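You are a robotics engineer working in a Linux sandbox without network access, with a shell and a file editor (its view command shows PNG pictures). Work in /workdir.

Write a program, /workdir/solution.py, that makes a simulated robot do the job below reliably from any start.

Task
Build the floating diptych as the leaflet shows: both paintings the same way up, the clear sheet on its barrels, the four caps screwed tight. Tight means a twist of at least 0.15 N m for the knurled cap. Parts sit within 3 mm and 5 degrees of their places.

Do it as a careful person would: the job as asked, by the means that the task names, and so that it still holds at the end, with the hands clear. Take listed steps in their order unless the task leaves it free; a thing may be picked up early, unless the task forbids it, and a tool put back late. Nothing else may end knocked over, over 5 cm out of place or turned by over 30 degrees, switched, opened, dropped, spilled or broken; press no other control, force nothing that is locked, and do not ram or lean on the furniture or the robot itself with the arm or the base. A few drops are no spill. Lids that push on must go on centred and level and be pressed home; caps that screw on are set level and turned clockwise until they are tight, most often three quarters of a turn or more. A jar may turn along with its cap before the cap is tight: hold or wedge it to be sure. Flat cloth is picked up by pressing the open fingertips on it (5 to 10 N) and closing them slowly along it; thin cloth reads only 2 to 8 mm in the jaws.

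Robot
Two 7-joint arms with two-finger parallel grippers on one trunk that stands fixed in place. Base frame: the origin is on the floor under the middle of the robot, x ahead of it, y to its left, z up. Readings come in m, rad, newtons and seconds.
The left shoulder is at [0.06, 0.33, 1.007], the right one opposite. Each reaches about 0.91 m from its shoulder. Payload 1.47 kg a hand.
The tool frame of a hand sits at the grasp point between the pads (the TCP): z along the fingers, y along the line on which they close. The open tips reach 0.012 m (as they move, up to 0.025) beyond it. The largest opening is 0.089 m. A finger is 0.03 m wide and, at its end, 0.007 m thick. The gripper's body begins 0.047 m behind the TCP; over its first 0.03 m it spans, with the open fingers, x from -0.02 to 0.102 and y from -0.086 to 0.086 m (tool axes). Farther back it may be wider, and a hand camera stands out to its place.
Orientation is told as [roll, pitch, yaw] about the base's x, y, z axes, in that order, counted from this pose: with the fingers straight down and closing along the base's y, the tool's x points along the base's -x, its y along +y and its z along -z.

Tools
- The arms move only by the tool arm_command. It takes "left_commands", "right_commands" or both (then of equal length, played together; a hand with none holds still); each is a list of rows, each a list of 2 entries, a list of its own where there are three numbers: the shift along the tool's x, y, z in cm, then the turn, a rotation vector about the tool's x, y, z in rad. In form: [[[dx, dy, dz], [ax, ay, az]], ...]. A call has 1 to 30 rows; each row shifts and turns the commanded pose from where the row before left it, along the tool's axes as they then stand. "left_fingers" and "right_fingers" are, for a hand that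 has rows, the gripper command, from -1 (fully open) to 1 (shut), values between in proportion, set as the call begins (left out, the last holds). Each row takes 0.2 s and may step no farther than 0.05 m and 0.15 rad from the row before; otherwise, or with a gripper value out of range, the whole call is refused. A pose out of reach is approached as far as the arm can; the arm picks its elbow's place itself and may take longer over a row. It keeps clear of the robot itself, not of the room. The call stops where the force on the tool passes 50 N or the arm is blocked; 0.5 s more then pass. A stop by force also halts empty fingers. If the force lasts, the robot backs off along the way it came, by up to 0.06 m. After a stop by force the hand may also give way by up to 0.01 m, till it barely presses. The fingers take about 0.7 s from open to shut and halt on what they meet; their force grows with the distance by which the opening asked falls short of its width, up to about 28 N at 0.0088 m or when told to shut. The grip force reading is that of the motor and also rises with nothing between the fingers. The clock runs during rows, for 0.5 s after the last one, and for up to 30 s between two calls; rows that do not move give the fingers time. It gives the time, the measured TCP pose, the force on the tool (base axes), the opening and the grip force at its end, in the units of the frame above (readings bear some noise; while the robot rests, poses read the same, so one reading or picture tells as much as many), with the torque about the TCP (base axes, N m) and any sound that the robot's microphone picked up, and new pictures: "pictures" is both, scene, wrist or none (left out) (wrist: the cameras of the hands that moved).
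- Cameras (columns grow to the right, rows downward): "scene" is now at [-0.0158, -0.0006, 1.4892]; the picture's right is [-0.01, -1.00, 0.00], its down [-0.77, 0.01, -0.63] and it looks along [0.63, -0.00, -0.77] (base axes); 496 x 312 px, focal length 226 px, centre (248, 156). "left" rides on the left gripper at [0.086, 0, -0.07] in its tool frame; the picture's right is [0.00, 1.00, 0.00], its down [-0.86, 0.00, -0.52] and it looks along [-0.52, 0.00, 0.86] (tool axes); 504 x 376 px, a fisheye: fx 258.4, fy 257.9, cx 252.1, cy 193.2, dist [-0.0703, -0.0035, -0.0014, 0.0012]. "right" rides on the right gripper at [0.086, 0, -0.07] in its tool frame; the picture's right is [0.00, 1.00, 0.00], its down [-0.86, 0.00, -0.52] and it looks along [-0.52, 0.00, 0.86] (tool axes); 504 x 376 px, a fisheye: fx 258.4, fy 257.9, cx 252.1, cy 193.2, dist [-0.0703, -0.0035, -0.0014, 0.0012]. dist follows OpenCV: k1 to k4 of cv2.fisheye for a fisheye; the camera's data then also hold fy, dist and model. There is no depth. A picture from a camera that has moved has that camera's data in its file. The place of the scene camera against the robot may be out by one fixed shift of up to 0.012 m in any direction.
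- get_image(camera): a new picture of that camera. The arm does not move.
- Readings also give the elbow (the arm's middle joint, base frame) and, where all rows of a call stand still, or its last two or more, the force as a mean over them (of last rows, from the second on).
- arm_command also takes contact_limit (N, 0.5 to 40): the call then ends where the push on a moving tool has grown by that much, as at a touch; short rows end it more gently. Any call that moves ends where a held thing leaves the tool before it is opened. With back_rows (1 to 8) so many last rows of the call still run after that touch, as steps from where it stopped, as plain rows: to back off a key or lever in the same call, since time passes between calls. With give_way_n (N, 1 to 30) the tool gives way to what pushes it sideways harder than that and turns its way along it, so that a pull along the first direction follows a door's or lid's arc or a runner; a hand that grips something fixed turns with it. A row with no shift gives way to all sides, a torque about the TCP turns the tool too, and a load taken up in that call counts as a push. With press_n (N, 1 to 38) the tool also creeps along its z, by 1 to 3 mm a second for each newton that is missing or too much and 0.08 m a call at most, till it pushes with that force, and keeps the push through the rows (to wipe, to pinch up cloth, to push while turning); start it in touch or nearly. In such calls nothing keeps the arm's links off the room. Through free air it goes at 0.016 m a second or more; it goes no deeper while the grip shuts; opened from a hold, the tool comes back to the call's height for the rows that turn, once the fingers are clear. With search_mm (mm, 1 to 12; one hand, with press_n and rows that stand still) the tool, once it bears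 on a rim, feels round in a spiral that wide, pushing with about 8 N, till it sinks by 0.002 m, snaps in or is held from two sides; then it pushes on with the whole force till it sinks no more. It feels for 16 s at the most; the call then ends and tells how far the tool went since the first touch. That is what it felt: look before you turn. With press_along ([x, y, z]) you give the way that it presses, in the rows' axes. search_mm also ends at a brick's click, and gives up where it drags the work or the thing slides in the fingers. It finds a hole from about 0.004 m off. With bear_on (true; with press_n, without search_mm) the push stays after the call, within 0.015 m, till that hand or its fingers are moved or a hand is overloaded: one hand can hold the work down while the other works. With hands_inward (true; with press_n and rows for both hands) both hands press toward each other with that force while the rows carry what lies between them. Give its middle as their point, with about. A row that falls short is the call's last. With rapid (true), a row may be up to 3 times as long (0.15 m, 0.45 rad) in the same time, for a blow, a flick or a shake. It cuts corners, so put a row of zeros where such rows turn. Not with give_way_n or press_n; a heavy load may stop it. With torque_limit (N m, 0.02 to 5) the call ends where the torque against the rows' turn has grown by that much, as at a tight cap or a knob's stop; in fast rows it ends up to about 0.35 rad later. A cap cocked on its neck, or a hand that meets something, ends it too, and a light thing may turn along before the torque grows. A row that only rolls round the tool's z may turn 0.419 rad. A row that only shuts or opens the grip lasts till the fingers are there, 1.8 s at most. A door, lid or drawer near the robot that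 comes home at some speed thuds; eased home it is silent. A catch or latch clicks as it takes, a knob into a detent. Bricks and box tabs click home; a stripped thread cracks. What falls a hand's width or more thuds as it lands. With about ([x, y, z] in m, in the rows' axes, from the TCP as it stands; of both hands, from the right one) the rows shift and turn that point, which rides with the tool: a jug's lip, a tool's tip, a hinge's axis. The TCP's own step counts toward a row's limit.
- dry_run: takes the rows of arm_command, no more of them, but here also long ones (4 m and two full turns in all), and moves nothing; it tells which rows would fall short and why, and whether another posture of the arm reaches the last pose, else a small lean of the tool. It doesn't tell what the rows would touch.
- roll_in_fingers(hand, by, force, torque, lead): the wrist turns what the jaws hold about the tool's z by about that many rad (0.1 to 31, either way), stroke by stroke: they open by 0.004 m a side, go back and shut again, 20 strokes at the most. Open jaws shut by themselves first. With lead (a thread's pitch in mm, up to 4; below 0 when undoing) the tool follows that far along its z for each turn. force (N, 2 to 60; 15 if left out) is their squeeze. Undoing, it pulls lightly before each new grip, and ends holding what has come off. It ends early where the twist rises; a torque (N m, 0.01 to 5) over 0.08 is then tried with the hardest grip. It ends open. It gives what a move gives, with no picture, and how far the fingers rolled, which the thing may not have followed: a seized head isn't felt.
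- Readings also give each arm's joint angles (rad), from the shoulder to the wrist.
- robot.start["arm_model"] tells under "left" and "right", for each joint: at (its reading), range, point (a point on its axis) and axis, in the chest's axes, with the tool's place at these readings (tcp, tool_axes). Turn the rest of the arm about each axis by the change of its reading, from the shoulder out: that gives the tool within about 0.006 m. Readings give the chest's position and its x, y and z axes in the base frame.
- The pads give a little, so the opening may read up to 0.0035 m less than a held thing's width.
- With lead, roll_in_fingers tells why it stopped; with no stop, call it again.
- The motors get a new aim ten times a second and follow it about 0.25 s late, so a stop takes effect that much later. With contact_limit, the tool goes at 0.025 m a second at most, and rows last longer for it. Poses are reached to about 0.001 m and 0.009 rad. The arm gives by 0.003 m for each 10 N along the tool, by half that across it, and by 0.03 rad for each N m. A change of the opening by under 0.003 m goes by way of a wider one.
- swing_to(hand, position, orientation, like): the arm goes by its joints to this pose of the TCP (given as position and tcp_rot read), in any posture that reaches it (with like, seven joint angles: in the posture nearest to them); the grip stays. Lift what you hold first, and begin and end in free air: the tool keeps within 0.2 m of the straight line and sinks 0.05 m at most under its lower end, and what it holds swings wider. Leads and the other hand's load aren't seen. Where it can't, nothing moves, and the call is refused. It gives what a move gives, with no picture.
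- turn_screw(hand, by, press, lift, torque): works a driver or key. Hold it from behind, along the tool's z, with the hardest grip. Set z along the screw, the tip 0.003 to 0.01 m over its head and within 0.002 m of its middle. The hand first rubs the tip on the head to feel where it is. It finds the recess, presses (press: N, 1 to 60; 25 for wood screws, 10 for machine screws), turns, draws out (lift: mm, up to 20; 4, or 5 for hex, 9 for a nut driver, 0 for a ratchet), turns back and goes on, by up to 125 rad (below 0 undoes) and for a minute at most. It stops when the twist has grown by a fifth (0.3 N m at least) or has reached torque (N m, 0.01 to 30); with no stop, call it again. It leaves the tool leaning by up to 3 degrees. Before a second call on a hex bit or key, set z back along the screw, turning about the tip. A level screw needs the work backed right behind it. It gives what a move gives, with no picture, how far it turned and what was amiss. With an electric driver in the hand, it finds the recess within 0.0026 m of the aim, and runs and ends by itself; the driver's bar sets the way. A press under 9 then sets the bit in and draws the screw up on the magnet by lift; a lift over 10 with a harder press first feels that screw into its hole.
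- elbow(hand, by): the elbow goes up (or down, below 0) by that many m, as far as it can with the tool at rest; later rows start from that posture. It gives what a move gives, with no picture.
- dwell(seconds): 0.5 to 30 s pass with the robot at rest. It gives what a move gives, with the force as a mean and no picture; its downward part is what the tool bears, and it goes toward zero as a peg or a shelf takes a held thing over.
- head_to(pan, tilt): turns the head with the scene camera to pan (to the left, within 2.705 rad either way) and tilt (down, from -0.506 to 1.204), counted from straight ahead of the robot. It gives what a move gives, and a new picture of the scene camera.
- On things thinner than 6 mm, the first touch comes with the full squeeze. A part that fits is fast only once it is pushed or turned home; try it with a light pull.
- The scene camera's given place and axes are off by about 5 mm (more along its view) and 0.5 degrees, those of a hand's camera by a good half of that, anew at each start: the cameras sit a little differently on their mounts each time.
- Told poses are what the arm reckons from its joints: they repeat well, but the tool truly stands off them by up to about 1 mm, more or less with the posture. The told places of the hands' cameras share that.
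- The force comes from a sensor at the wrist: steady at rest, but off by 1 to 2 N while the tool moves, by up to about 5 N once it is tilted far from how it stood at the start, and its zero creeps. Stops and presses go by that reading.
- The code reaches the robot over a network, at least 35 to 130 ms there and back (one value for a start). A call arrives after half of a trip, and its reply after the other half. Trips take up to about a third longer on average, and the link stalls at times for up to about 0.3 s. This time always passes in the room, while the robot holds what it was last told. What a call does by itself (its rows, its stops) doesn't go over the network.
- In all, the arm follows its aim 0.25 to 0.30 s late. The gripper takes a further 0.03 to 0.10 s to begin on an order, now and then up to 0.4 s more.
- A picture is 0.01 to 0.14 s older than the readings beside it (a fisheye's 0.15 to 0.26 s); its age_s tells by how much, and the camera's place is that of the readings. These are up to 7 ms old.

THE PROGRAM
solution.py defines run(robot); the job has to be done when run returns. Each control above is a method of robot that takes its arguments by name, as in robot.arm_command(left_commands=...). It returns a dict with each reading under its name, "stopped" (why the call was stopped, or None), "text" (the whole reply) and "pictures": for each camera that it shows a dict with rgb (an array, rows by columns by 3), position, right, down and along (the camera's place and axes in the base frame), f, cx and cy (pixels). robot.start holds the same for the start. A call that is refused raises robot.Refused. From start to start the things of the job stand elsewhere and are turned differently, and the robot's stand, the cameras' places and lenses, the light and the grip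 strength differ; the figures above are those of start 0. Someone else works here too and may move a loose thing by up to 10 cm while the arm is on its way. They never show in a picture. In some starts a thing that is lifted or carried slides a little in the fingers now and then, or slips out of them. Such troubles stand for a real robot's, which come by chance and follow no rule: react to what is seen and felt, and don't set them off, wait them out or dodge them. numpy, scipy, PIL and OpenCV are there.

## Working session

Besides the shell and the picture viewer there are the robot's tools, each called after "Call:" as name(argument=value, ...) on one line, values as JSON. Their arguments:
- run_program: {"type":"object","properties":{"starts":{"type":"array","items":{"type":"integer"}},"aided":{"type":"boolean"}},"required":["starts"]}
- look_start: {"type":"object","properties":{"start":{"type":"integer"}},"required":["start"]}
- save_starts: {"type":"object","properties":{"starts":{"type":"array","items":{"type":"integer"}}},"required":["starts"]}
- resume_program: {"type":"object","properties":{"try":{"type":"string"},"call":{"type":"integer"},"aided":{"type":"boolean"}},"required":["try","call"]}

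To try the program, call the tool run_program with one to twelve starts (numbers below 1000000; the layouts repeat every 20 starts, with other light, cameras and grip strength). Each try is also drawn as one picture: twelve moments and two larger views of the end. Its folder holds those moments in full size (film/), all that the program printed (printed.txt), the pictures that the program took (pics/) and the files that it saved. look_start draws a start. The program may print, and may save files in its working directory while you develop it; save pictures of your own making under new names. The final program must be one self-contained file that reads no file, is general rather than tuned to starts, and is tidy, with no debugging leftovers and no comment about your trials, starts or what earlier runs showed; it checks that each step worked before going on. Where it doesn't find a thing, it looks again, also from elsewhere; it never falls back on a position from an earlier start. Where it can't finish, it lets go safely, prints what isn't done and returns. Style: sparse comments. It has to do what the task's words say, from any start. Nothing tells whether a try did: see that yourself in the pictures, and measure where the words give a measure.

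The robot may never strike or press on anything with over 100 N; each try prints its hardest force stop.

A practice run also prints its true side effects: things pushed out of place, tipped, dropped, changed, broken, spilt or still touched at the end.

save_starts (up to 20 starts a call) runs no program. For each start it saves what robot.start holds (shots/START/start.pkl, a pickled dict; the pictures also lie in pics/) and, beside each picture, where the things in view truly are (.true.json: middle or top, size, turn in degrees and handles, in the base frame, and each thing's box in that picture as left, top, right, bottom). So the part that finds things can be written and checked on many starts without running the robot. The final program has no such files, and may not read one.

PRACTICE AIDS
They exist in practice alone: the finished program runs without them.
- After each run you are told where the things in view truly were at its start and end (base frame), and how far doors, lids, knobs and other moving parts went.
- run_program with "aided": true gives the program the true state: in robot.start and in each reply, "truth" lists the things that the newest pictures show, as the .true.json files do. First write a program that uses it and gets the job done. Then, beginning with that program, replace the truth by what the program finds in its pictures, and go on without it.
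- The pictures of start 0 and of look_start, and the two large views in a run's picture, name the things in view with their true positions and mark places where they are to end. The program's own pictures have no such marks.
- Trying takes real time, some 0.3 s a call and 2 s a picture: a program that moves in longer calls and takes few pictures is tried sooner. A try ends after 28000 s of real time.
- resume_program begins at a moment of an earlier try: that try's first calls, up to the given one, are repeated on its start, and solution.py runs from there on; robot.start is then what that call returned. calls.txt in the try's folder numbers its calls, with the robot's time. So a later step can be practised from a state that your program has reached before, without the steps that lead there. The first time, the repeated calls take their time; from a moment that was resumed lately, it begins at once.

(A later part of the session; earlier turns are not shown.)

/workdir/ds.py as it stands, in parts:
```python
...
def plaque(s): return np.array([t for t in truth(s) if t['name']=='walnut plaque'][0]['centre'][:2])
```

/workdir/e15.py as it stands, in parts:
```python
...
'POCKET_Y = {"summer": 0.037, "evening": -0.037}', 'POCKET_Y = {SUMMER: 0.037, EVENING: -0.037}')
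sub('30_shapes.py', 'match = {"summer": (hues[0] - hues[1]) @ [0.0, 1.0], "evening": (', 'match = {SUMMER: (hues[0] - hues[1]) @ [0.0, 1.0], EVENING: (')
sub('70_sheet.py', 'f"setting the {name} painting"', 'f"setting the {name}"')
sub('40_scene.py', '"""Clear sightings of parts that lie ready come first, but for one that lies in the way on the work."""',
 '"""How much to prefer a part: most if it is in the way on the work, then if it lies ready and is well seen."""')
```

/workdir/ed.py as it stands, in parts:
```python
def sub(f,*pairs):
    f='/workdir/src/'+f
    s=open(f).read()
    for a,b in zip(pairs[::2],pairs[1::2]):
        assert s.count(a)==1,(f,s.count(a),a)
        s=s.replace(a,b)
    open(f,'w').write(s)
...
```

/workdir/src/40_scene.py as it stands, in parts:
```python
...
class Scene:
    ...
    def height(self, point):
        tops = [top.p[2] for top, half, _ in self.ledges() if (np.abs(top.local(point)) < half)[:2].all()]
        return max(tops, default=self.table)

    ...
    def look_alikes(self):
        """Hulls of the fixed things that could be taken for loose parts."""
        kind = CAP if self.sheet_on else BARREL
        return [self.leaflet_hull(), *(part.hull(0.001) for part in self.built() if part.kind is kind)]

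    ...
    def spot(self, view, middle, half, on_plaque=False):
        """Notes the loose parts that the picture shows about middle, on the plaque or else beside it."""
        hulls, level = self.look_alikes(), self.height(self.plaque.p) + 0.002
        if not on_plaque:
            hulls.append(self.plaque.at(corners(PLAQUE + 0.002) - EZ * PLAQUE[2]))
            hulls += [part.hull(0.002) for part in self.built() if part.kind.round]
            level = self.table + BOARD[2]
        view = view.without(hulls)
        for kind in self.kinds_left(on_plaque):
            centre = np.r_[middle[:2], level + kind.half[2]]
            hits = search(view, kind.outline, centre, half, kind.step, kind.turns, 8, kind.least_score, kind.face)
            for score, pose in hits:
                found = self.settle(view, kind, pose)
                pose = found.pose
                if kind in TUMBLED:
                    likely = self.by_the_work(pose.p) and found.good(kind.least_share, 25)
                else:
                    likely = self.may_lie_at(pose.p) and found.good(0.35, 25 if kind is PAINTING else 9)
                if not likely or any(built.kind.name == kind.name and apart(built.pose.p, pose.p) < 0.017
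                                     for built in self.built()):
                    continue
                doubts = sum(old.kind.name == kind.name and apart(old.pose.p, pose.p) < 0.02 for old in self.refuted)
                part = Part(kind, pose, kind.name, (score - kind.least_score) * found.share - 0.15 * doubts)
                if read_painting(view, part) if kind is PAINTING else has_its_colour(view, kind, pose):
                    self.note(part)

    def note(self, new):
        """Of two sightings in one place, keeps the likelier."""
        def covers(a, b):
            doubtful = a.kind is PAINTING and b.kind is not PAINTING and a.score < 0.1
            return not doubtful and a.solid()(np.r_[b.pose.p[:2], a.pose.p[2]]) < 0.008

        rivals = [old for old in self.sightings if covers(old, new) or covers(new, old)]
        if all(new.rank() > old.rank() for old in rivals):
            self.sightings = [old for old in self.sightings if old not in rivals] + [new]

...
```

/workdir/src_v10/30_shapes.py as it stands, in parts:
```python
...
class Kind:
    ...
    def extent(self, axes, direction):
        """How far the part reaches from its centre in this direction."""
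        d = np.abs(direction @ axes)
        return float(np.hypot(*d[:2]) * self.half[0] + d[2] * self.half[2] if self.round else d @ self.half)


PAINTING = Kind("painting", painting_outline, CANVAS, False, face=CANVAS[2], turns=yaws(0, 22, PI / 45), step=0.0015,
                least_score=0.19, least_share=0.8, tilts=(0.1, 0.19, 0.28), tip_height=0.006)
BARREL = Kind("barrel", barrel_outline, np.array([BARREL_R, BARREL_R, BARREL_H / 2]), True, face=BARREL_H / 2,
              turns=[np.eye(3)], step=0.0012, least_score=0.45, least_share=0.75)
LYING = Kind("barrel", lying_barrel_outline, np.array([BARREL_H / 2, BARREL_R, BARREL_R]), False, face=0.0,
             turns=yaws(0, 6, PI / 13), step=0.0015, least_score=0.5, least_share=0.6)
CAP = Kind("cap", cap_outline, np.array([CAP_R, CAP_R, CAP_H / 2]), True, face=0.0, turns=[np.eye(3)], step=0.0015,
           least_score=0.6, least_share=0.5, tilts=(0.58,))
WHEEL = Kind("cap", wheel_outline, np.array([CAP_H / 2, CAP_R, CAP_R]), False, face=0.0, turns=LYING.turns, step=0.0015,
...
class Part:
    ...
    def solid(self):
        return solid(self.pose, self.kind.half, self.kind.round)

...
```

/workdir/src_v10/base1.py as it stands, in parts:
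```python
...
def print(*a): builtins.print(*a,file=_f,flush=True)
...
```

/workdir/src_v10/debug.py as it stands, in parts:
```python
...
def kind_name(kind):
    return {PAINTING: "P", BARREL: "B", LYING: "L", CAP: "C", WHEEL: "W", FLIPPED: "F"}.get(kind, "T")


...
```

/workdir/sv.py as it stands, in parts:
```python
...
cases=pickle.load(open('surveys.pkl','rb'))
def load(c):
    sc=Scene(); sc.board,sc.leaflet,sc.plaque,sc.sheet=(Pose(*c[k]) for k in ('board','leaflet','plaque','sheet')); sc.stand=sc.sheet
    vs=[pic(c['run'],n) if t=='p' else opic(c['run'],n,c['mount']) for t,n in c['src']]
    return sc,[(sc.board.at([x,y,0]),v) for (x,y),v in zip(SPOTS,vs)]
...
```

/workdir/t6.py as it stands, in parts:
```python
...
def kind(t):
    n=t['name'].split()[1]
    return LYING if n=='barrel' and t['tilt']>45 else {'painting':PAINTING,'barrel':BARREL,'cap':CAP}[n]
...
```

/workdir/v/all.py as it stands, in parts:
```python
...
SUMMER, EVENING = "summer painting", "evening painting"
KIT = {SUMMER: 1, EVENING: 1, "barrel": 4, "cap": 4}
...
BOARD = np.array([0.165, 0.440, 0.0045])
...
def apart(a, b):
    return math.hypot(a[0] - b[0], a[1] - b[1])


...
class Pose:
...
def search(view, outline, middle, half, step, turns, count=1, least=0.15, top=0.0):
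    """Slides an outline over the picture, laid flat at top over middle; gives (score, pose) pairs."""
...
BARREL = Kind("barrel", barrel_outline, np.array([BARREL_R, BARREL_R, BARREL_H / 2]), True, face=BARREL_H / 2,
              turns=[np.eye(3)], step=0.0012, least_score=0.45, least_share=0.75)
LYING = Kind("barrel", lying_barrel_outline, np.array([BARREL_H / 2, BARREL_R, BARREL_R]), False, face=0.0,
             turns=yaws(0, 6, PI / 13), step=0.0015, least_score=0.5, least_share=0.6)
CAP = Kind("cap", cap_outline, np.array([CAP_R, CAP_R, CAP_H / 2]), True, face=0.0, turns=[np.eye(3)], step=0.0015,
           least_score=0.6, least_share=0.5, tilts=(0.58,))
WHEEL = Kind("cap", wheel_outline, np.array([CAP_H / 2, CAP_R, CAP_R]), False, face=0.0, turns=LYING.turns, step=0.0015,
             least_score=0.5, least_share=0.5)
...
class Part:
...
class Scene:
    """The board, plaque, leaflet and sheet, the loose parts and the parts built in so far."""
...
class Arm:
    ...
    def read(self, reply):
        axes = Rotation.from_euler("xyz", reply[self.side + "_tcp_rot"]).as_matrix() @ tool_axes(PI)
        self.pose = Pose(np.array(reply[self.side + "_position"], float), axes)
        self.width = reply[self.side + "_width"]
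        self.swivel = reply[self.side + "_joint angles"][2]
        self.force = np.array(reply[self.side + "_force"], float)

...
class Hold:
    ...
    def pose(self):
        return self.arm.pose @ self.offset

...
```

```bash
cd /workdir && cat /tmp/bash_jobs.1000/8fa1f4290940/stdout | cut -c1-1500; cat /tmp/bash_jobs.1000/8fa1f4290940/stderr; cat > t71.py <<'EOF'
import pickle,numpy as np,math
res=pickle.load(open('t70.pkl','rb')); cases={c['run']:c for c in pickle.load(open('surveys.pkl','rb'))}
S,E='summer painting','evening painting'
def ok(r,c):
    if not r['true'] or r['name']!=r['true']: return False
    th=c['truth'][r['true']][0]
    return abs((r['yaw']-math.radians(th['yaw']+90)+math.pi)%(2*math.pi)-math.pi)<0.2
for label,sel in (('mid all',lambda r:r['l']==1 and r['g']==0),('both all',lambda r:r['l']!=1 and r['g']==0),('mid groups',lambda r:r['l']==1 and r['g']>0),('both groups',lambda r:r['l']!=1 and r['g']>0)):
  for least in (0.19,0.15):
    for mlabel,merit in (('old',lambda r:(r['score']-0.19)*r['share']),('share',lambda r:r['share']),('support',lambda r:r['share']*r['count']),('s*sh',lambda r:r['score']*r['share'])):
        miss=0; tv=[]; fv=[]; wrong=0
        for run,rows,_ in res:
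            c=cases[run]
            rows=[r for r in rows if sel(r) and r['score']>least and r['read'] and r['may'] and r['share']>=0.35 and r['count']>=25]
            for n in (S,E):
                t=[merit(r) for r in rows if r['name']==n and ok(r,c)]
                f=[merit(r) for r in rows if r['name']==n and not ok(r,c)]
                if not t: miss+=1
                else: tv.append(max(t))
                if f: fv.append(max(f))
                if t and f and max(f)>max(t): wrong+=1
        print(label,least,mlabel,'miss',miss,'outranked',wrong,'true',np.percentile(tv,[0,2,5,25,50]).round(2),'false',len(fv),np.percentile(fv,[50,90,97,100]).round(2))
EOF
python t71.py
```

```text
14.279784272529406
[{'name': 'summer painting', 'centre': [0.381, -0.274, 0.756], 'size': [0.056, 0.09, 0.015], 'yaw': -52.0, 'tilt': 0, 'foot_top_z': [0.749, 0.764], 'box': [318, 177, 349, 205]}, {'name': 'evening painting', 'centre': [0.725, -0.136, 0.747], 'size': [0.056, 0.09, 0.015], 'yaw': -53.0, 'tilt': 0, 'foot_top_z': [0.74, 0.755], 'box': [280, 113, 302, 131]}, {'name': 'clear cover sheet', 'centre': [0.525, 0.42, 0.796], 'size': [0.22, 0.16, 0.004], 'yaw': -90.0, 'tilt': 0, 'foot_top_z': [0.794, 0.798], 'box': [118, 126, 184, 160]}, {'name': 'spacer barrel', 'centre': [0.621, -0.075, 0.76], 'size': [0.019, 0.018, 0.022], 'yaw': 155.0, 'tilt': 0, 'foot_top_z': [0.749, 0.771]}, {'name': 'spacer barrel', 'centre': [0.648, 0.027, 0.76], 'size': [0.019, 0.018, 0.022], 'yaw': 105.0, 'tilt': 0, 'foot_top_z': [0.749, 0.771]}, {'name': 'spacer barrel', 'centre': [0.657, -0.276, 0.76], 'size': [0.019, 0.018, 0.022], 'yaw': 66.0, 'tilt': 0, 'foot_top_z': [0.749, 0.771]}, {'name': 'spacer barrel', 'centre': [0.54, -0.072, 0.76], 'size': [0.019, 0.018, 0.022], 'yaw': 45.0, 'tilt': 0,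 'foot_top_z': [0.749, 0.771]}, {'name': 'knurled cap', 'centre': [0.43, -0.375, 0.747], 'size': [0.025, 0.025, 0.014], 'yaw': -83.0, 'tilt': 0, 'foot_top_z': [0.74, 0.754], 'box': [354, 178, 362, 186]}, {'name': 'knurled cap', 'centre': [0.426, 0.003, 0.756], 'size': [0.025, 0.025, 0.014], 'yaw': -65.0, 'tilt': 0, 'foot_top_z': [0.749, 0.763], 'box': [253, 171, 260, 179]}, {'name': 'knurled cap', 'centre': [0.348, -0

real	10m19.418s
user	19m45.687s
sys	0m31.132s
mid all 0.19 old miss 19 outranked 3 true [0.01 0.05 0.08 0.29 0.37] false 97 [0.04 0.12 0.14 0.15]
mid all 0.19 share miss 19 outranked 2 true [0.4  0.55 0.72 0.96 1.  ] false 97 [0.53 0.68 0.74 0.93]
mid all 0.19 support miss 19 outranked 2 true [ 16.48  30.75  52.25  97.35 102.  ] false 97 [24.51 36.97 46.84 55.15]
mid all 0.19 s*sh miss 19 outranked 3 true [0.09 0.16 0.21 0.48 0.55] false 97 [0.14 0.23 0.27 0.28]
mid all 0.15 old miss 19 outranked 3 true [0.01 0.05 0.08 0.29 0.37] false 99 [0.04 0.12 0.14 0.15]
mid all 0.15 share miss 19 outranked 2 true [0.4  0.55 0.72 0.96 1.  ] false 99 [0.52 0.68 0.74 0.93]
mid all 0.15 support miss 19 outranked 2 true [ 16.48  30.75  52.25  97.35 102.  ] false 99 [24.51 36.73 46.76 55.15]
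mid all 0.15 s*sh miss 19 outranked 3 true [0.09 0.16 0.21 0.48 0.55] false 99 [0.14 0.23 0.27 0.28]
both all 0.19 old miss 7 outranked 2 true [0.02 0.07 0.1  0.26 0.34] false 135 [0.04 0.13 0.14 0.28]
both all 0.19 share miss 7 outranked 1 true [0.51 0.55 0.65 0.96 1.  ] false 135 [0.55 0.69 0.78 0.89]
both all 0.19 support miss 7 outranked 1 true [ 26.51  30.45  42.97  96.12 102.  ] false 135 [25.47 42.71 48.2  79.41]
both all 0.19 s*sh miss 7 outranked 2 true [0.15 0.18 0.22 0.45 0.53] false 135 [0.15 0.25 0.28 0.45]
both all 0.15 old miss 7 outranked 2 true [0.02 0.07 0.1  0.26 0.34] false 136 [0.04 0.13 0.14 0.28]
both all 0.15 share miss 7 outranked 1 true [0.51 0.55 0.65 0.96 1.  ] false 136 [0.55 0.69 0.78 0.89]
both all 0.15 support miss 7 outranked 1 true [ 26.51  30.45  42.97  96.12 102.  ] false 136 [25.41 42.71 48.2  79.41]
both all 0.15 s*sh miss 7 outranked 2 true [0.15 0.18 0.22 0.45 0.53] false 136 [0.15 0.25 0.28 0.45]
mid groups 0.19 old miss 16 outranked 3 true [0.01 0.05 0.07 0.28 0.36] false 157 [0.06 0.12 0.14 0.16]
mid groups 0.19 share miss 16 outranked 2 true [0.4  0.55 0.69 0.96 1.  ] false 157 [0.55 0.67 0.74 0.93]
mid groups 0.19 support miss 16 outranked 2 true [ 16.48  31.16  48.01  97.18 102.  ] false 157 [28.59 42.65 48.48 58.13]
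mid groups 0.19 s*sh miss 16 outranked 3 true [0.09 0.16 0.2  0.46 0.55] false 157 [0.16 0.23 0.26 0.28]
mid groups 0.15 old miss 16 outranked 3 true [0.01 0.05 0.07 0.28 0.36] false 157 [0.06 0.12 0.14 0.16]
mid groups 0.15 share miss 16 outranked 2 true [0.4  0.55 0.69 0.96 1.  ] false 157 [0.56 0.67 0.74 0.93]
mid groups 0.15 support miss 16 outranked 2 true [ 16.48  31.16  48.01  97.18 102.  ] false 157 [28.59 42.65 48.48 58.13]
mid groups 0.15 s*sh miss 16 outranked 3 true [0.09 0.16 0.2  0.46 0.55] false 157 [0.16 0.23 0.26 0.28]
both groups 0.19 old miss 3 outranked 4 true [0.02 0.06 0.09 0.25 0.34] false 166 [0.06 0.14 0.15 0.28]
both groups 0.19 share miss 3 outranked 5 true [0.51 0.55 0.65 0.96 1.  ] false 166 [0.58 0.7  0.78 0.89]
both groups 0.19 support miss 3 outranked 6 true [ 26.51  30.72  43.49  96.09 102.  ] false 166 [30.75 46.96 53.02 79.41]
both groups 0.19 s*sh miss 3 outranked 6 true [0.15 0.18 0.21 0.42 0.53] false 166 [0.16 0.26 0.28 0.45]
both groups 0.15 old miss 3 outranked 4 true [0.02 0.06 0.09 0.25 0.34] false 166 [0.06 0.14 0.15 0.28]
both groups 0.15 share miss 3 outranked 5 true [0.51 0.55 0.65 0.96 1.  ] false 166 [0.58 0.7  0.78 0.89]
both groups 0.15 support miss 3 outranked 6 true [ 26.51  30.72  43.49  96.09 102.  ] false 166 [30.75 46.96 53.02 79.41]
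both groups 0.15 s*sh miss 3 outranked 6 true [0.15 0.18 0.21 0.42 0.53] false 166 [0.16 0.26 0.28 0.45]
```

```bash
cd /workdir && cat > t72.py <<'EOF'
exec(open('t71.py').read().split('for label')[0])
merit=lambda r:(r['score']-0.19)*r['share']
for run,rows,_ in res:
    c=cases[run]
    rows=[r for r in rows if r['l']!=1 and r['g']>0 and r['score']>0.19 and r['read'] and r['may'] and r['share']>=0.35 and r['count']>=25]
    for n in (S,E):
        t=max([r for r in rows if r['name']==n and ok(r,c)],key=merit,default=None)
        f=max([r for r in rows if r['name']==n and not ok(r,c)],key=merit,default=None)
        if t is None or merit(t)<0.16 or f and merit(f)>0.15:
            d=lambda r:r and (round(merit(r),2),round(r['score'],2),round(r['share'],2),r['count'],'v',r['v'],'l',r['l'],'rank',r['rank'],r['p'].round(3).tolist(),round(math.degrees(r['yaw']-math.pi/2)))
            th=c['truth'][n][0]
            print(run,c['start']%20,n[:3],th['centre'],th['yaw'],th['tilt'],'\n    T',d(t),'\n    F',d(f))
EOF
python t72.py
```

```text
014_start42 2 eve [0.751, -0.274, 0.753] -151.0 7 
    T (0.06, 0.31, 0.51, 52, 'v', 4, 'l', 2, 'rank', 0, [0.752, -0.278, 0.756], -153) 
    F (0.06, 0.27, 0.74, 75, 'v', 4, 'l', 0, 'rank', 0, [0.747, -0.281, 0.756], -156)
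014_start52 12 sum [0.436, -0.06, 0.756] 104.0 0 
    T (0.32, 0.51, 1.0, 102, 'v', 0, 'l', 0, 'rank', 0, [0.437, -0.059, 0.758], -256) 
    F (0.26, 0.62, 0.6, 43, 'v', 0, 'l', 0, 'rank', 0, [0.458, -0.071, 0.758], -166)
014_start60 0 sum [0.487, 0.153, 0.756] -51.0 0 
    T (0.07, 0.29, 0.73, 74, 'v', 0, 'l', 0, 'rank', 0, [0.488, 0.155, 0.755], -51) 
    F (0.01, 0.21, 0.46, 47, 'v', 0, 'l', 0, 'rank', 2, [0.483, 0.133, 0.755], -141)
015_start1002 2 eve [0.751, -0.274, 0.753] -151.0 7 
    T (0.08, 0.34, 0.52, 53, 'v', 4, 'l', 2, 'rank', 0, [0.752, -0.279, 0.757], -153) 
    F (0.04, 0.28, 0.45, 35, 'v', 3, 'l', 2, 'rank', 0, [0.533, -0.404, 0.757], -177)
016_start1020 0 sum [0.487, 0.153, 0.756] -51.0 0 
    T (0.02, 0.23, 0.67, 68, 'v', 0, 'l', 0, 'rank', 3, [0.487, 0.155, 0.756], -52) 
    F (0.02, 0.23, 0.44, 45, 'v', 0, 'l', 0, 'rank', 3, [0.472, 0.123, 0.756], -150)
016_start1024 4 eve [0.691, -0.273, 0.753] 19.0 9 
    T (0.14, 0.41, 0.65, 66, 'v', 4, 'l', 2, 'rank', 0, [0.687, -0.28, 0.758], 18) 
    F (0.04, 0.27, 0.48, 49, 'v', 1, 'l', 2, 'rank', 1, [0.327, -0.266, 0.759], 69)
016_start1027 7 sum [0.402, -0.081, 0.756] 12.0 0 
    T (0.34, 0.53, 1.0, 102, 'v', 1, 'l', 0, 'rank', 0, [0.401, -0.082, 0.756], 12) 
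    F (0.28, 0.5, 0.89, 51, 'v', 4, 'l', 0, 'rank', 0, [0.397, -0.067, 0.756], 13)
016_start1027 7 eve [0.61, -0.127, 0.753] 109.0 6 
    T (0.12, 0.36, 0.7, 71, 'v', 4, 'l', 0, 'rank', 0, [0.613, -0.121, 0.748], -255) 
    F None
016_start1032 12 sum [0.436, -0.06, 0.756] 104.0 0 
    T (0.33, 0.52, 1.0, 102, 'v', 0, 'l', 2, 'rank', 0, [0.434, -0.061, 0.755], -257) 
    F (0.16, 0.45, 0.61, 46, 'v', 0, 'l', 0, 'rank', 1, [0.455, -0.072, 0.755], -166)
016_start1038 18 eve [0.596, -0.098, 0.756] 0.0 0 
    T (0.15, 0.36, 0.89, 109, 'v', 4, 'l', 0, 'rank', 0, [0.598, -0.101, 0.757], 0) 
    F (0.06, 0.32, 0.51, 41, 'v', 0, 'l', 0, 'rank', 1, [0.424, 0.047, 0.752], -82)
019_start102 2 eve [0.751, -0.274, 0.753] -151.0 7 
    T (0.1, 0.37, 0.54, 55, 'v', 4, 'l', 2, 'rank', 0, [0.752, -0.278, 0.758], -153) 
    F (0.08, 0.29, 0.75, 77, 'v', 4, 'l', 0, 'rank', 0, [0.752, -0.261, 0.741], -156)
019_start104 4 eve [0.691, -0.273, 0.753] 19.0 9 
    T (0.12, 0.38, 0.62, 63, 'v', 4, 'l', 2, 'rank', 0, [0.688, -0.279, 0.758], 18) 
    F (0.02, 0.24, 0.42, 43, 'v', 1, 'l', 0, 'rank', 1, [0.327, -0.259, 0.748], 69)
019_start107 7 eve [0.61, -0.127, 0.753] 109.0 6 
    T (0.11, 0.34, 0.71, 72, 'v', 4, 'l', 0, 'rank', 0, [0.614, -0.122, 0.748], -256) 
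    F (0.17, 0.39, 0.88, 90, 'v', 4, 'l', 2, 'rank', 0, [0.605, -0.134, 0.756], -255)
023_start112 12 sum [0.436, -0.06, 0.756] 104.0 0 
    T (0.39, 0.58, 1.0, 115, 'v', 0, 'l', 0, 'rank', 0, [0.436, -0.06, 0.756], -256) 
    F (0.15, 0.43, 0.65, 61, 'v', 0, 'l', 0, 'rank', 1, [0.457, -0.072, 0.756], -166)
023_start113 13 sum [0.696, -0.257, 0.753] -99.0 7 
    T None 
    F (0.08, 0.32, 0.63, 72, 'v', 4, 'l', 0, 'rank', 1, [0.698, -0.248, 0.745], -101)
023_start117 17 sum [0.337, -0.327, 0.756] 175.0 17 
    T (0.09, 0.33, 0.6, 61, 'v', 1, 'l', 0, 'rank', 0, [0.341, -0.329, 0.756], -183) 
    F (0.14, 0.43, 0.58, 71, 'v', 2, 'l', 2, 'rank', 0, [0.519, -0.446, 0.762], -13)
024_start1041 1 eve [0.725, -0.136, 0.747] -53.0 0 
    T (0.15, 0.34, 1.0, 102, 'v', 4, 'l', 0, 'rank', 0, [0.724, -0.137, 0.748], -53) 
    F (0.03, 0.26, 0.4, 41, 'v', 4, 'l', 2, 'rank', 2, [0.733, -0.155, 0.748], -52)
024_start1047 7 eve [0.61, -0.127, 0.753] 109.0 6 
    T (0.04, 0.24, 0.79, 81, 'v', 4, 'l', 2, 'rank', 3, [0.607, -0.132, 0.755], -255) 
    F (0.06, 0.28, 0.69, 70, 'v', 4, 'l', 0, 'rank', 0, [0.615, -0.119, 0.745], -256)
025_start1067 7 eve [0.61, -0.127, 0.753] 109.0 6 
    T (0.16, 0.38, 0.84, 86, 'v', 4, 'l', 0, 'rank', 0, [0.607, -0.126, 0.751], -255) 
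    F None
025_start1074 14 sum [0.4, -0.117, 0.756] -111.0 0 
    T (0.49, 0.68, 1.0, 89, 'v', 0, 'l', 0, 'rank', 0, [0.399, -0.117, 0.756], -111) 
    F (0.15, 0.43, 0.64, 65, 'v', 1, 'l', 0, 'rank', 0, [0.377, -0.127, 0.756], -201)
026_start1080 0 sum [0.487, 0.153, 0.756] -51.0 0 
    T (0.16, 0.38, 0.82, 84, 'v', 0, 'l', 0, 'rank', 0, [0.488, 0.151, 0.757], -51) 
    F (0.04, 0.26, 0.56, 57, 'v', 0, 'l', 2, 'rank', 0, [0.487, 0.126, 0.757], -142)
026_start1082 2 eve [0.751, -0.274, 0.753] -151.0 7 
    T (0.06, 0.31, 0.53, 54, 'v', 4, 'l', 2, 'rank', 0, [0.752, -0.277, 0.757], -153) 
    F (0.02, 0.24, 0.35, 30, 'v', 3, 'l', 2, 'rank', 1, [0.534, -0.402, 0.756], -173)
026_start1093 13 sum [0.696, -0.257, 0.753] -99.0 7 
    T (0.08, 0.32, 0.65, 75, 'v', 4, 'l', 0, 'rank', 1, [0.698, -0.25, 0.747], -102) 
    F (0.05, 0.32, 0.41, 50, 'v', 4, 'l', 0, 'rank', 0, [0.677, -0.269, 0.752], -192)
026_start1093 13 eve [0.411, -0.445, 0.752] 91.0 10 
    T (0.16, 0.39, 0.82, 94, 'v', 2, 'l', 0, 'rank', 0, [0.411, -0.441, 0.75], -268) 
    F (0.11, 0.36, 0.64, 79, 'v', 2, 'l', 0, 'rank', 0, [0.429, -0.454, 0.746], -179)
027_start120 0 sum [0.487, 0.153, 0.756] -51.0 0 
    T (0.12, 0.35, 0.75, 77, 'v', 0, 'l', 0, 'rank', 0, [0.488, 0.153, 0.756], -52) 
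    F (0.05, 0.28, 0.54, 55, 'v', 0, 'l', 0, 'rank', 0, [0.485, 0.13, 0.756], -142)
027_start122 2 eve [0.751, -0.274, 0.753] -151.0 7 
    T (0.09, 0.35, 0.57, 58, 'v', 4, 'l', 2, 'rank', 0, [0.752, -0.279, 0.757], -153) 
    F (0.03, 0.24, 0.53, 30, 'v', 0, 'l', 0, 'rank', 2, [0.531, -0.093, 0.774], -91)
027_start124 4 eve [0.691, -0.273, 0.753] 19.0 9 
    T None 
    F (0.12, 0.36, 0.69, 70, 'v', 4, 'l', 2, 'rank', 0, [0.688, -0.282, 0.758], 17)
033_start133 13 sum [0.696, -0.257, 0.753] -99.0 7 
    T None 
    F (0.1, 0.34, 0.66, 76, 'v', 4, 'l', 0, 'rank', 1, [0.699, -0.248, 0.747], -100)
033_start137 17 sum [0.337, -0.327, 0.756] 175.0 17 
    T (0.1, 0.35, 0.61, 62, 'v', 1, 'l', 0, 'rank', 0, [0.342, -0.328, 0.756], -183) 
    F (0.12, 0.42, 0.54, 66, 'v', 2, 'l', 2, 'rank', 0, [0.521, -0.445, 0.76], -13)
033_start139 19 eve [0.662, -0.18, 0.756] -122.0 0 
    T (0.33, 0.54, 0.95, 109, 'v', 1, 'l', 0, 'rank', 0, [0.662, -0.18, 0.756], -122) 
    F (0.15, 0.43, 0.65, 66, 'v', 0, 'l', 0, 'rank', 0, [0.65, -0.173, 0.756], -122)
033_start140 0 sum [0.487, 0.153, 0.756] -51.0 0 
    T (0.14, 0.36, 0.83, 85, 'v', 0, 'l', 0, 'rank', 0, [0.486, 0.155, 0.756], -51) 
    F (0.04, 0.27, 0.51, 52, 'v', 0, 'l', 0, 'rank', 0, [0.483, 0.131, 0.756], -143)
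```

```bash
cd /workdir && cat > t73.py <<'EOF'
# record every candidate of the present spot(), per case
from sv import *
def one(c):
    sc,views=load(c); notes=[]
    note=sc.note
    def rec(p): notes.append((p.name,kind_name(p.kind),p.pose.p.copy(),p.score)); note(p)
    sc.note=rec
    for spot,v in views: sc.spot(v,spot,0.22)
    d=lambda ps:[(p.name,kind_name(p.kind),p.pose.p,p.score) for p in ps]
    return c['run'],notes,d(sc.sightings),d(sc.loose)
if __name__=='__main__':
    import multiprocessing as mp
    with mp.get_context('fork').Pool(2) as pool: res=pool.map(one,cases,1)
    pickle.dump(res,open('t73.pkl','wb'))
EOF
time python t73.py; cat > t74.py <<'EOF'
import pickle,numpy as np,math
res=pickle.load(open('t73.pkl','rb')); cases={c['run']:c for c in pickle.load(open('surveys.pkl','rb'))}
ap=lambda a,b:math.hypot(a[0]-b[0],a[1]-b[1])
f=lambda ps:[(p[0][:3],p[1],round(p[3],2)) for p in ps]
for run,notes,sight,loose in res:
    c=cases[run]
    for name,key in (('barrel','spacer barrel'),('cap','knurled cap')):
        for th in c['truth'].get(key,[]):
            if any(p[0]==name and ap(p[2],th['centre'])<0.015 for p in loose): continue
            print(run,c['start']%20,name,th['centre'],th['tilt'],'notes',f([p for p in notes if ap(p[2],th['centre'])<0.02]),'kept',f([p for p in sight if ap(p[2],th['centre'])<(0.06 if p[1]=='P' else 0.02)]),'false',[(p[1],p[2].round(3).tolist(),round(p[3],2)) for p in loose if p[0]==name and all(ap(p[2],t['centre'])>0.015 for t in c['truth'][key])])
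EOF
python t74.py
```

```text
014_start52 12 barrel [0.534, -0.332, 0.749] 90 notes [('bar', 'L', 0.13), ('bar', 'L', 0.19), ('bar', 'L', 0.11)] kept [('bar', 'L', 0.19)] false [('L', [0.634, -0.174, 0.76], 0.23)]
014_start59 19 barrel [0.361, -0.173, 0.749] 90 notes [('bar', 'L', 0.02), ('bar', 'B', 0.06)] kept [('eve', 'P', 0.02), ('bar', 'B', 0.06)] false [('L', [0.689, -0.323, 0.758], 0.14)]
014_start60 0 barrel [0.794, -0.33, 0.749] 90 notes [('bar', 'L', 0.1), ('bar', 'L', 0.15)] kept [('bar', 'L', 0.15)] false [('L', [0.696, -0.306, 0.757], 0.26)]
014_start63 3 barrel [0.439, -0.437, 0.749] 90 notes [('bar', 'L', 0.1), ('bar', 'L', 0.16), ('bar', 'L', 0.14)] kept [('bar', 'L', 0.16)] false [('L', [0.526, -0.267, 0.758], 0.21)]
015_start1002 2 cap [0.665, -0.416, 0.756] 0 notes [('cap', 'C', 0.1), ('cap', 'W', 0.21), ('bar', 'L', 0.27), ('cap', 'W', 0.05)] kept [('bar', 'L', 0.27), ('sum', 'P', 0.01)] false []
015_start1002 2 cap [0.541, -0.401, 0.756] 0 notes [('bar', 'B', 0.0), ('cap', 'C', 0.22), ('cap', 'W', 0.25), ('eve', 'P', 0.04), ('cap', 'C', 0.19), ('cap', 'W', 0.24), ('cap', 'C', 0.02)] kept [('eve', 'P', 0.04)] false []
015_start1010 10 cap [0.444, -0.371, 0.747] 0 notes [('bar', 'L', 0.19)] kept [('bar', 'L', 0.19)] false []
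016_start1020 0 barrel [0.794, -0.33, 0.749] 90 notes [('bar', 'L', 0.02), ('bar', 'L', 0.09)] kept [('bar', 'L', 0.09)] false [('L', [0.498, -0.108, 0.758], 0.25)]
016_start1020 0 cap [0.497, -0.113, 0.756] 0 notes [('cap', 'C', 0.06), ('cap', 'W', 0.07), ('bar', 'L', 0.25), ('cap', 'C', 0.05), ('cap', 'W', 0.15)] kept [('bar', 'L', 0.25)] false [('W', [0.457, 0.145, 0.761], 0.01)]
016_start1020 0 cap [0.497, -0.464, 0.747] 0 notes [('bar', 'L', 0.2), ('cap', 'W', 0.02), ('cap', 'W', 0.0)] kept [('bar', 'L', 0.2)] false [('W', [0.457, 0.145, 0.761], 0.01)]
016_start1024 4 cap [0.596, -0.133, 0.756] 0 notes [('cap', 'C', 0.11), ('cap', 'W', 0.1), ('cap', 'C', 0.14), ('cap', 'W', 0.25), ('bar', 'B', 0.01), ('cap', 'C', 0.26), ('cap', 'W', 0.16)] kept [('cap', 'W', 0.25), ('cap', 'C', 0.26)] false [('C', [0.595, -0.115, 0.756], 0.26)]
016_start1027 7 cap [0.317, -0.24, 0.756] 0 notes [('cap', 'C', 0.06), ('bar', 'L', 0.31), ('cap', 'C', 0.13), ('cap', 'W', 0.15), ('cap', 'C', 0.11), ('cap', 'W', 0.17)] kept [('bar', 'L', 0.31)] false []
016_start1032 12 barrel [0.534, -0.332, 0.749] 90 notes [('bar', 'L', 0.15), ('bar', 'L', 0.22), ('bar', 'B', 0.0), ('bar', 'L', 0.13)] kept [('bar', 'L', 0.22)] false [('L', [0.672, -0.306, 0.757], 0.28)]
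016_start1032 12 cap [0.673, -0.31, 0.756] 0 notes [('cap', 'C', 0.11), ('cap', 'W', 0.16), ('bar', 'L', 0.28), ('cap', 'C', 0.09), ('cap', 'C', 0.03), ('cap', 'W', 0.07)] kept [('bar', 'L', 0.28)] false []
016_start1038 18 cap [0.45, -0.306, 0.756] 0 notes [('bar', 'L', 0.29), ('cap', 'C', 0.13), ('cap', 'W', 0.21), ('bar', 'L', 0.21), ('cap', 'C', 0.05), ('cap', 'W', 0.08)] kept [('bar', 'L', 0.29)] false []
019_start104 4 cap [0.596, -0.133, 0.756] 0 notes [('cap', 'C', 0.08), ('cap', 'W', 0.11), ('cap', 'C', 0.15), ('cap', 'W', 0.19), ('cap', 'C', 0.12), ('cap', 'W', 0.24)] kept [('cap', 'C', 0.15)] false [('C', [0.604, -0.119, 0.756], 0.15)]
019_start106 6 cap [0.377, 0.023, 0.756] 0 notes [('bar', 'L', 0.14), ('cap', 'C', 0.05), ('bar', 'L', 0.3), ('cap', 'C', 0.13), ('cap', 'W', 0.24)] kept [('bar', 'L', 0.3)] false []
019_start106 6 cap [0.323, -0.273, 0.756] 0 notes [('cap', 'C', 0.07), ('cap', 'W', 0.11), ('bar', 'L', 0.29), ('cap', 'C', 0.12), ('cap', 'W', 0.21)] kept [('bar', 'L', 0.29)] false []
019_start107 7 cap [0.317, -0.24, 0.756] 0 notes [('cap', 'W', 0.14), ('bar', 'L', 0.28), ('cap', 'C', 0.08), ('cap', 'W', 0.21), ('cap', 'W', 0.02), ('cap', 'W', 0.02), ('cap', 'C', 0.11), ('cap', 'W', 0.17)] kept [('bar', 'L', 0.28), ('cap', 'W', 0.02)] false [('W', [0.318, -0.258, 0.761], 0.02)]
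019_start107 7 cap [0.568, -0.278, 0.756] 0 notes [('bar', 'L', 0.31), ('cap', 'C', 0.14), ('cap', 'W', 0.24), ('cap', 'C', 0.08)] kept [('bar', 'L', 0.31)] false [('W', [0.318, -0.258, 0.761], 0.02)]
023_start111 11 cap [0.529, -0.162, 0.756] 0 notes [('cap', 'C', 0.15), ('cap', 'W', 0.17), ('bar', 'B', 0.04), ('cap', 'C', 0.2), ('cap', 'W', 0.28), ('eve', 'P', 0.04), ('cap', 'W', 0.14), ('cap', 'C', 0.15), ('cap', 'W', 0.21)] kept [('eve', 'P', 0.04)] false []
023_start112 12 barrel [0.534, -0.332, 0.749] 90 notes [('bar', 'L', 0.12), ('bar', 'L', 0.14), ('bar', 'L', 0.11)] kept [('eve', 'P', 0.0), ('bar', 'L', 0.14)] false [('L', [0.637, -0.177, 0.758], 0.18)]
023_start114 14 cap [0.401, -0.328, 0.756] 0 notes [('bar', 'L', 0.27), ('cap', 'C', 0.06), ('cap', 'W', 0.17)] kept [('bar', 'L', 0.27)] false []
023_start115 15 cap [0.28, -0.303, 0.756] 0 notes [('bar', 'L', 0.25), ('cap', 'C', 0.07), ('cap', 'W', 0.19)] kept [('bar', 'L', 0.25)] false []
023_start116 16 cap [0.666, -0.323, 0.756] 0 notes [('cap', 'C', 0.1), ('cap', 'W', 0.12), ('cap', 'W', 0.07), ('bar', 'L', 0.31), ('cap', 'C', 0.14), ('cap', 'W', 0.23), ('bar', 'L', 0.17), ('cap', 'C', 0.02)] kept [('bar', 'L', 0.31)] false []
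023_start116 16 cap [0.674, -0.256, 0.756] 0 notes [('cap', 'C', 0.12), ('cap', 'W', 0.19), ('cap', 'W', 0.1), ('cap', 'W', 0.15), ('bar', 'L', 0.3), ('cap', 'C', 0.1), ('cap', 'W', 0.2)] kept [('bar', 'L', 0.3)] false []
023_start117 17 cap [0.411, -0.114, 0.756] 0 notes [('cap', 'C', 0.09), ('cap', 'W', 0.09), ('bar', 'L', 0.25), ('cap', 'C', 0.1), ('cap', 'W', 0.21), ('cap', 'W', 0.0)] kept [('bar', 'L', 0.25)] false [('C', [0.609, -0.329, 0.756], 0.21)]
023_start119 19 barrel [0.361, -0.173, 0.749] 90 notes [('bar', 'L', 0.01), ('bar', 'B', 0.05)] kept [('bar', 'B', 0.05)] false [('L', [0.454, 0.04, 0.758], 0.19)]
024_start1047 7 cap [0.317, -0.24, 0.756] 0 notes [('cap', 'C', 0.07), ('cap', 'W', 0.08), ('bar', 'L', 0.29), ('cap', 'C', 0.08), ('cap', 'W', 0.2), ('cap', 'C', 0.1), ('cap', 'W', 0.12)] kept [('bar', 'L', 0.29)] false []
024_start1055 15 cap [0.559, -0.315, 0.756] 0 notes [('cap', 'W', 0.12), ('bar', 'L', 0.29), ('cap', 'C', 0.06), ('cap', 'W', 0.04)] kept [('bar', 'L', 0.29)] false []
024_start1055 15 cap [0.28, -0.303, 0.756] 0 notes [('bar', 'L', 0.25)] kept [('bar', 'L', 0.25)] false []
024_start1059 19 barrel [0.361, -0.173, 0.749] 90 notes [('bar', 'L', 0.02), ('bar', 'B', 0.0)] kept [('bar', 'L', 0.02)] false [('L', [0.688, -0.323, 0.758], 0.19)]
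025_start1067 7 cap [0.317, -0.24, 0.756] 0 notes [('bar', 'L', 0.27), ('cap', 'C', 0.07), ('cap', 'W', 0.19), ('cap', 'W', 0.03), ('cap', 'C', 0.12), ('cap', 'W', 0.12)] kept [('bar', 'L', 0.27)] false []
025_start1068 8 cap [0.247, -0.285, 0.756] 0 notes [('cap', 'C', 0.03), ('bar', 'L', 0.21), ('cap', 'C', 0.05), ('cap', 'W', 0.15)] kept [('bar', 'L', 0.21)] false []
025_start1079 19 barrel [0.361, -0.173, 0.749] 90 notes [('bar', 'L', 0.03), ('bar', 'B', 0.02)] kept [('bar', 'L', 0.03), ('bar', 'B', 0.02)] false [('L', [0.459, 0.036, 0.758], 0.19)]
026_start1082 2 cap [0.665, -0.416, 0.756] 0 notes [('cap', 'C', 0.11), ('cap', 'W', 0.21), ('eve', 'P', 0.01), ('bar', 'B', 0.01), ('bar', 'L', 0.29), ('cap', 'C', 0.11), ('cap', 'C', 0.02), ('cap', 'C', 0.01), ('cap', 'W', 0.1)] kept [('eve', 'P', 0.01)] false []
026_start1083 3 barrel [0.439, -0.437, 0.749] 90 notes [('bar', 'L', 0.13), ('bar', 'L', 0.13), ('bar', 'L', 0.18)] kept [('bar', 'L', 0.18)] false [('L', [0.526, -0.269, 0.758], 0.21)]
026_start1089 9 cap [0.36, -0.402, 0.756] 0 notes [('cap', 'C', 0.03), ('cap', 'C', 0.0), ('cap', 'W', 0.08), ('bar', 'L', 0.23), ('cap', 'C', 0.05), ('cap', 'W', 0.15)] kept [('bar', 'L', 0.23)] false [('W', [0.553, -0.388, 0.762], 0.02)]
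027_start120 0 barrel [0.794, -0.33, 0.749] 90 notes [('bar', 'L', 0.01), ('bar', 'L', 0.08)] kept [('bar', 'L', 0.08)] false [('L', [0.701, -0.308, 0.758], 0.22)]
027_start120 0 cap [0.497, -0.464, 0.747] 0 notes [('bar', 'L', 0.22), ('cap', 'C', 0.02), ('cap', 'W', 0.02)] kept [('bar', 'L', 0.22)] false [('W', [0.459, 0.143, 0.76], 0.04)]
027_start122 2 cap [0.665, -0.416, 0.756] 0 notes [('cap', 'C', 0.09), ('cap', 'W', 0.21), ('bar', 'L', 0.29), ('cap', 'C', 0.14), ('cap', 'W', 0.25), ('cap', 'C', 0.01), ('cap', 'W', 0.05)] kept [('bar', 'L', 0.29)] false []
027_start124 4 cap [0.596, -0.133, 0.756] 0 notes [('cap', 'C', 0.05), ('cap', 'W', 0.1), ('cap', 'C', 0.19), ('cap', 'W', 0.27), ('bar', 'B', 0.01), ('cap', 'C', 0.23), ('cap', 'W', 0.24)] kept [('cap', 'C', 0.23), ('cap', 'W', 0.24)] false [('C', [0.597, -0.115, 0.755], 0.23)]
027_start126 6 cap [0.385, -0.378, 0.747] 0 notes [('bar', 'B', 0.0), ('bar', 'L', 0.18), ('cap', 'W', 0.05)] kept [('bar', 'L', 0.18)] false []
027_start126 6 cap [0.323, -0.273, 0.756] 0 notes [('cap', 'C', 0.05), ('cap', 'W', 0.1), ('bar', 'L', 0.28), ('cap', 'C', 0.09), ('cap', 'W', 0.19)] kept [('bar', 'L', 0.28)] false []
033_start134 14 barrel [0.641, -0.02, 0.76] 0 notes [('bar', 'B', 0.08), ('bar', 'B', 0.25)] kept [('bar', 'B', 0.25)] false [('L', [0.432, -0.184, 0.758], 0.26)]
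033_start139 19 barrel [0.361, -0.173, 0.749] 90 notes [('bar', 'B', 0.02), ('bar', 'L', 0.06)] kept [('bar', 'L', 0.06)] false [('L', [0.45, 0.037, 0.758], 0.13)]
real	2m55.951s
user	5m35.091s
sys	0m9.495s
```

```bash
cd /workdir && python - <<'EOF'
from ed import *
sub('40_scene.py',
'''        hulls, level = self.look_alikes(), self.height(self.plaque.p) + 0.002
''','''        hulls, levels = self.look_alikes(), [self.height(self.plaque.p) + 0.002]
''',
'''            level = self.table + BOARD[2]
''','''            levels = [self.table, self.board.p[2]]
''',
'''            centre = np.r_[middle[:2], level + kind.half[2]]
            hits = search(view, kind.outline, centre, half, kind.step, kind.turns, 8, kind.least_score, kind.face)
            for score, pose in hits:
''','''            for score, pose in kind.hits(view, middle, half, levels):
''',
'''        """Of two sightings in one place, keeps the likelier."""
        def covers(a, b):
            doubtful = a.kind is PAINTING and b.kind is not PAINTING and a.score < 0.1
            return not doubtful and a.solid()(np.r_[b.pose.p[:2], a.pose.p[2]]) < 0.008

        rivals = [old for old in self.sightings if covers(old, new) or covers(new, old)]
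''','''        """Of two sightings in one place, keeps the likelier; a doubtful painting and a small part both stay."""
        def clash(*pair):
            doubtful = any(a.kind is PAINTING and b.kind is not PAINTING and a.score < 0.1 for a, b in (pair, pair[::-1]))
            return not doubtful and any(a.solid()(np.r_[b.pose.p[:2], a.pose.p[2]]) < 0.008 for a, b in (pair, pair[::-1]))

        rivals = [old for old in self.sightings if clash(old, new)]
''')
sub('30_shapes.py',
'''        return float(np.hypot(*d[:2]) * self.half[0] + d[2] * self.half[2] if self.round else d @ self.half)
''','''        return float(np.hypot(*d[:2]) * self.half[0] + d[2] * self.half[2] if self.round else d @ self.half)

    def hits(self, view, middle, half, levels):
        """Where the part may lie. A painting's thin border needs each level and range of turns searched by itself."""
        passes = [(np.mean(levels), self.turns, 8)]
        if self is PAINTING:
            passes = [(level, self.turns[k:k + 15], 4) for level in levels for k in range(0, len(self.turns), 15)]
        for level, turns, count in passes:
            centre = np.r_[middle[:2], level + self.half[2]]
            yield from search(view, self.outline, centre, half, self.step, turns, count, self.least_score, self.face)
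''')
EOF
cat > t75.py <<'EOF'
# record every candidate of spot(), per case, with poses, for replay
from sv import *
def one(c):
    sc,views=load(c); notes=[]
    sc.note=lambda p:notes.append((p.name,kind_name(p.kind),p.pose.p.copy(),p.pose.R.copy(),p.score))
    t=time.process_time()
    for spot,v in views: sc.spot(v,spot,0.22)
    return c['run'],notes,time.process_time()-t
if __name__=='__main__':
    import multiprocessing as mp
    with mp.get_context('fork').Pool(2) as pool: res=pool.map(one,cases,1)
    pickle.dump(res,open('t75.pkl','wb')); print(np.mean([r[2] for r in res]))
EOF
time python t75.py; grep -n "rank()\|Part.rank\|\.score" src/*.py
```

```text
7.553013468141177
src/30_shapes.py:168:        return self.score + 0.35 * (self.kind is PAINTING) + 0.15 * (self.kind is CAP) - 0.1 * (self.kind is WHEEL)
src/40_scene.py:18:        ranked = sorted(self.sightings, key=Part.rank, reverse=True)
src/40_scene.py:168:            doubtful = any(a.kind is PAINTING and b.kind is not PAINTING and a.score < 0.1 for a, b in (pair, pair[::-1]))
src/40_scene.py:172:        if all(new.rank() > old.rank() for old in rivals):
src/40_scene.py:177:        in_the_way = self.height(part.pose.p) > self.board.p[2] + 0.001 and part.score > 0.15
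src/40_scene.py:178:        return 4 * min(part.rank(), 0.2) + 3 * part.is_ready() + 10 * in_the_way
src/40_scene.py:244:            part.pose, part.name, part.score = best.pose, part.kind.name, 1.0
src/60_job.py:268:        log("survey", [(p.name[0] + kind_name(p.kind), p.pose.p, round(p.score, 2)) for p in scene.loose], len(scene.sightings))
src/60_job.py:353:            likely = [new for new in scene.loose if new.name == part.name and new.score > 0.1]
src/60_job.py:390:            parts = [part for part in parts if part.score > 0.1 or self.surveys > surveys]
src/60_job.py:391:            rough = [part for part in parts if part.score < 1]
src/60_job.py:411:            measured = part.kind is PAINTING and part.score == 1
real	5m26.913s
user	10m21.566s
sys	0m23.372s
```

```bash
cd /workdir && cat > t76.py <<'EOF'
from sv import *
res=pickle.load(open('t75.pkl','rb')); by={c['run']:c for c in cases}
K=dict(P=PAINTING,B=BARREL,L=LYING,C=CAP,W=WHEEL)
def trial(bonus,show=False):
    G['Part'].rank=lambda s:s.score+bonus[kind_name(s.kind)]
    miss={n:0 for n in KIT}; gone={n:0 for n in KIT}; wrongkind=0
    for run,notes,_ in res:
        c=by[run]; sc=Scene()
        for n,k,p,R,s in notes: sc.note(Part(K[k],Pose(p,R),n,s))
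        for name,key in ((SUMMER,SUMMER),(EVENING,EVENING),('barrel','spacer barrel'),('cap','knurled cap')):
            for th in c['truth'].get(key,[]):
                near=[p for p in sc.loose if p.name==name and apart(p.pose.p,th['centre'])<0.015]
                if near:
                    if 'paint' not in name and near[0].kind.round!=(th['tilt']<60): wrongkind+=1
                    continue
                miss[name]+=1
                gone[name]+=not any(p.name==name and apart(p.pose.p,th['centre'])<0.02 for p in sc.sightings)
                if show: print(run,c['start']%20,name,th['centre'],th['tilt'],[(kind_name(p.kind),round(p.score,2)) for p in sc.sightings if apart(p.pose.p,th['centre'])<(0.06 if p.kind is PAINTING else 0.02)],'false',[(kind_name(p.kind),p.pose.p.round(3).tolist(),round(p.score,2)) for p in sc.loose if p.name==name and all(apart(p.pose.p,t['centre'])>0.015 for t in c['truth'][key])])
    print(bonus,'miss',list(miss.values()),'gone',list(gone.values()),'wrong kind',wrongkind)
trial(dict(P=.35,B=0,L=0,C=.15,W=-.1))
trial(dict(P=.35,B=0,L=0,C=.25,W=0))
trial(dict(P=.45,B=0,L=0,C=.25,W=0))
trial(dict(P=.35,B=0,L=-.05,C=.15,W=-.1))
trial(dict(P=.35,B=0,L=-.1,C=.15,W=-.1))
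trial(dict(P=.35,B=0,L=0,C=.25,W=-.1),True)
EOF
python t76.py
```

```text
{'P': 0.35, 'B': 0, 'L': 0, 'C': 0.15, 'W': -0.1} miss [0, 0, 14, 30] gone [0, 0, 0, 26] wrong kind 1
{'P': 0.35, 'B': 0, 'L': 0, 'C': 0.25, 'W': 0} miss [0, 0, 13, 8] gone [0, 0, 0, 4] wrong kind 0
{'P': 0.45, 'B': 0, 'L': 0, 'C': 0.25, 'W': 0} miss [0, 0, 13, 8] gone [0, 0, 0, 4] wrong kind 0
{'P': 0.35, 'B': 0, 'L': -0.05, 'C': 0.15, 'W': -0.1} miss [0, 0, 12, 10] gone [0, 0, 0, 6] wrong kind 0
{'P': 0.35, 'B': 0, 'L': -0.1, 'C': 0.15, 'W': -0.1} miss [0, 0, 11, 8] gone [0, 0, 0, 4] wrong kind 1
014_start52 12 barrel [0.534, -0.332, 0.749] 90 [('L', 0.19)] false [('L', [0.634, -0.174, 0.76], 0.23)]
014_start59 19 barrel [0.361, -0.173, 0.749] 90 [('B', 0.06)] false [('L', [0.689, -0.323, 0.758], 0.14)]
014_start60 0 barrel [0.794, -0.33, 0.749] 90 [('L', 0.15)] false [('L', [0.696, -0.306, 0.757], 0.26)]
014_start63 3 barrel [0.439, -0.437, 0.749] 90 [('L', 0.16)] false [('L', [0.526, -0.267, 0.758], 0.21)]
015_start1010 10 cap [0.444, -0.371, 0.747] 0 [('L', 0.19)] false []
016_start1020 0 barrel [0.794, -0.33, 0.749] 90 [('L', 0.09)] false [('L', [0.697, -0.304, 0.758], 0.25)]
016_start1020 0 cap [0.497, -0.464, 0.747] 0 [('L', 0.2)] false [('W', [0.457, 0.145, 0.761], 0.01)]
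016_start1024 4 cap [0.596, -0.133, 0.756] 0 [('W', 0.25), ('C', 0.26)] false [('C', [0.595, -0.115, 0.756], 0.26)]
019_start104 4 cap [0.596, -0.133, 0.756] 0 [('C', 0.15)] false [('C', [0.604, -0.119, 0.756], 0.15)]
023_start112 12 barrel [0.534, -0.332, 0.749] 90 [('P', 0.01), ('L', 0.14)] false [('L', [0.637, -0.177, 0.758], 0.18)]
023_start117 17 cap [0.602, -0.344, 0.756] 0 [('C', 0.21), ('W', 0.32)] false [('C', [0.609, -0.329, 0.756], 0.21)]
023_start119 19 barrel [0.361, -0.173, 0.749] 90 [('B', 0.05)] false [('L', [0.454, 0.04, 0.758], 0.19)]
024_start1055 15 cap [0.28, -0.303, 0.756] 0 [('L', 0.25)] false []
024_start1059 19 barrel [0.361, -0.173, 0.749] 90 [('L', 0.02)] false [('L', [0.688, -0.323, 0.758], 0.19)]
025_start1079 19 barrel [0.361, -0.173, 0.749] 90 [('L', 0.03), ('B', 0.02)] false [('L', [0.459, 0.036, 0.758], 0.19)]
026_start1083 3 barrel [0.439, -0.437, 0.749] 90 [('L', 0.18)] false [('L', [0.526, -0.269, 0.758], 0.21)]
027_start120 0 barrel [0.794, -0.33, 0.749] 90 [('L', 0.08)] false [('L', [0.701, -0.308, 0.758], 0.22)]
027_start124 4 cap [0.596, -0.133, 0.756] 0 [('P', 0.04), ('C', 0.23), ('W', 0.24)] false [('C', [0.597, -0.115, 0.755], 0.23)]
027_start126 6 cap [0.385, -0.378, 0.747] 0 [('L', 0.18)] false []
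033_start134 14 barrel [0.641, -0.02, 0.76] 0 [('B', 0.25)] false [('L', [0.432, -0.184, 0.758], 0.26)]
033_start139 19 barrel [0.361, -0.173, 0.749] 90 [('P', 0.04), ('L', 0.06)] false [('L', [0.45, 0.037, 0.758], 0.13)]
{'P': 0.35, 'B': 0, 'L': 0, 'C': 0.25, 'W': -0.1} miss [0, 0, 13, 8] gone [0, 0, 0, 4] wrong kind 0
```

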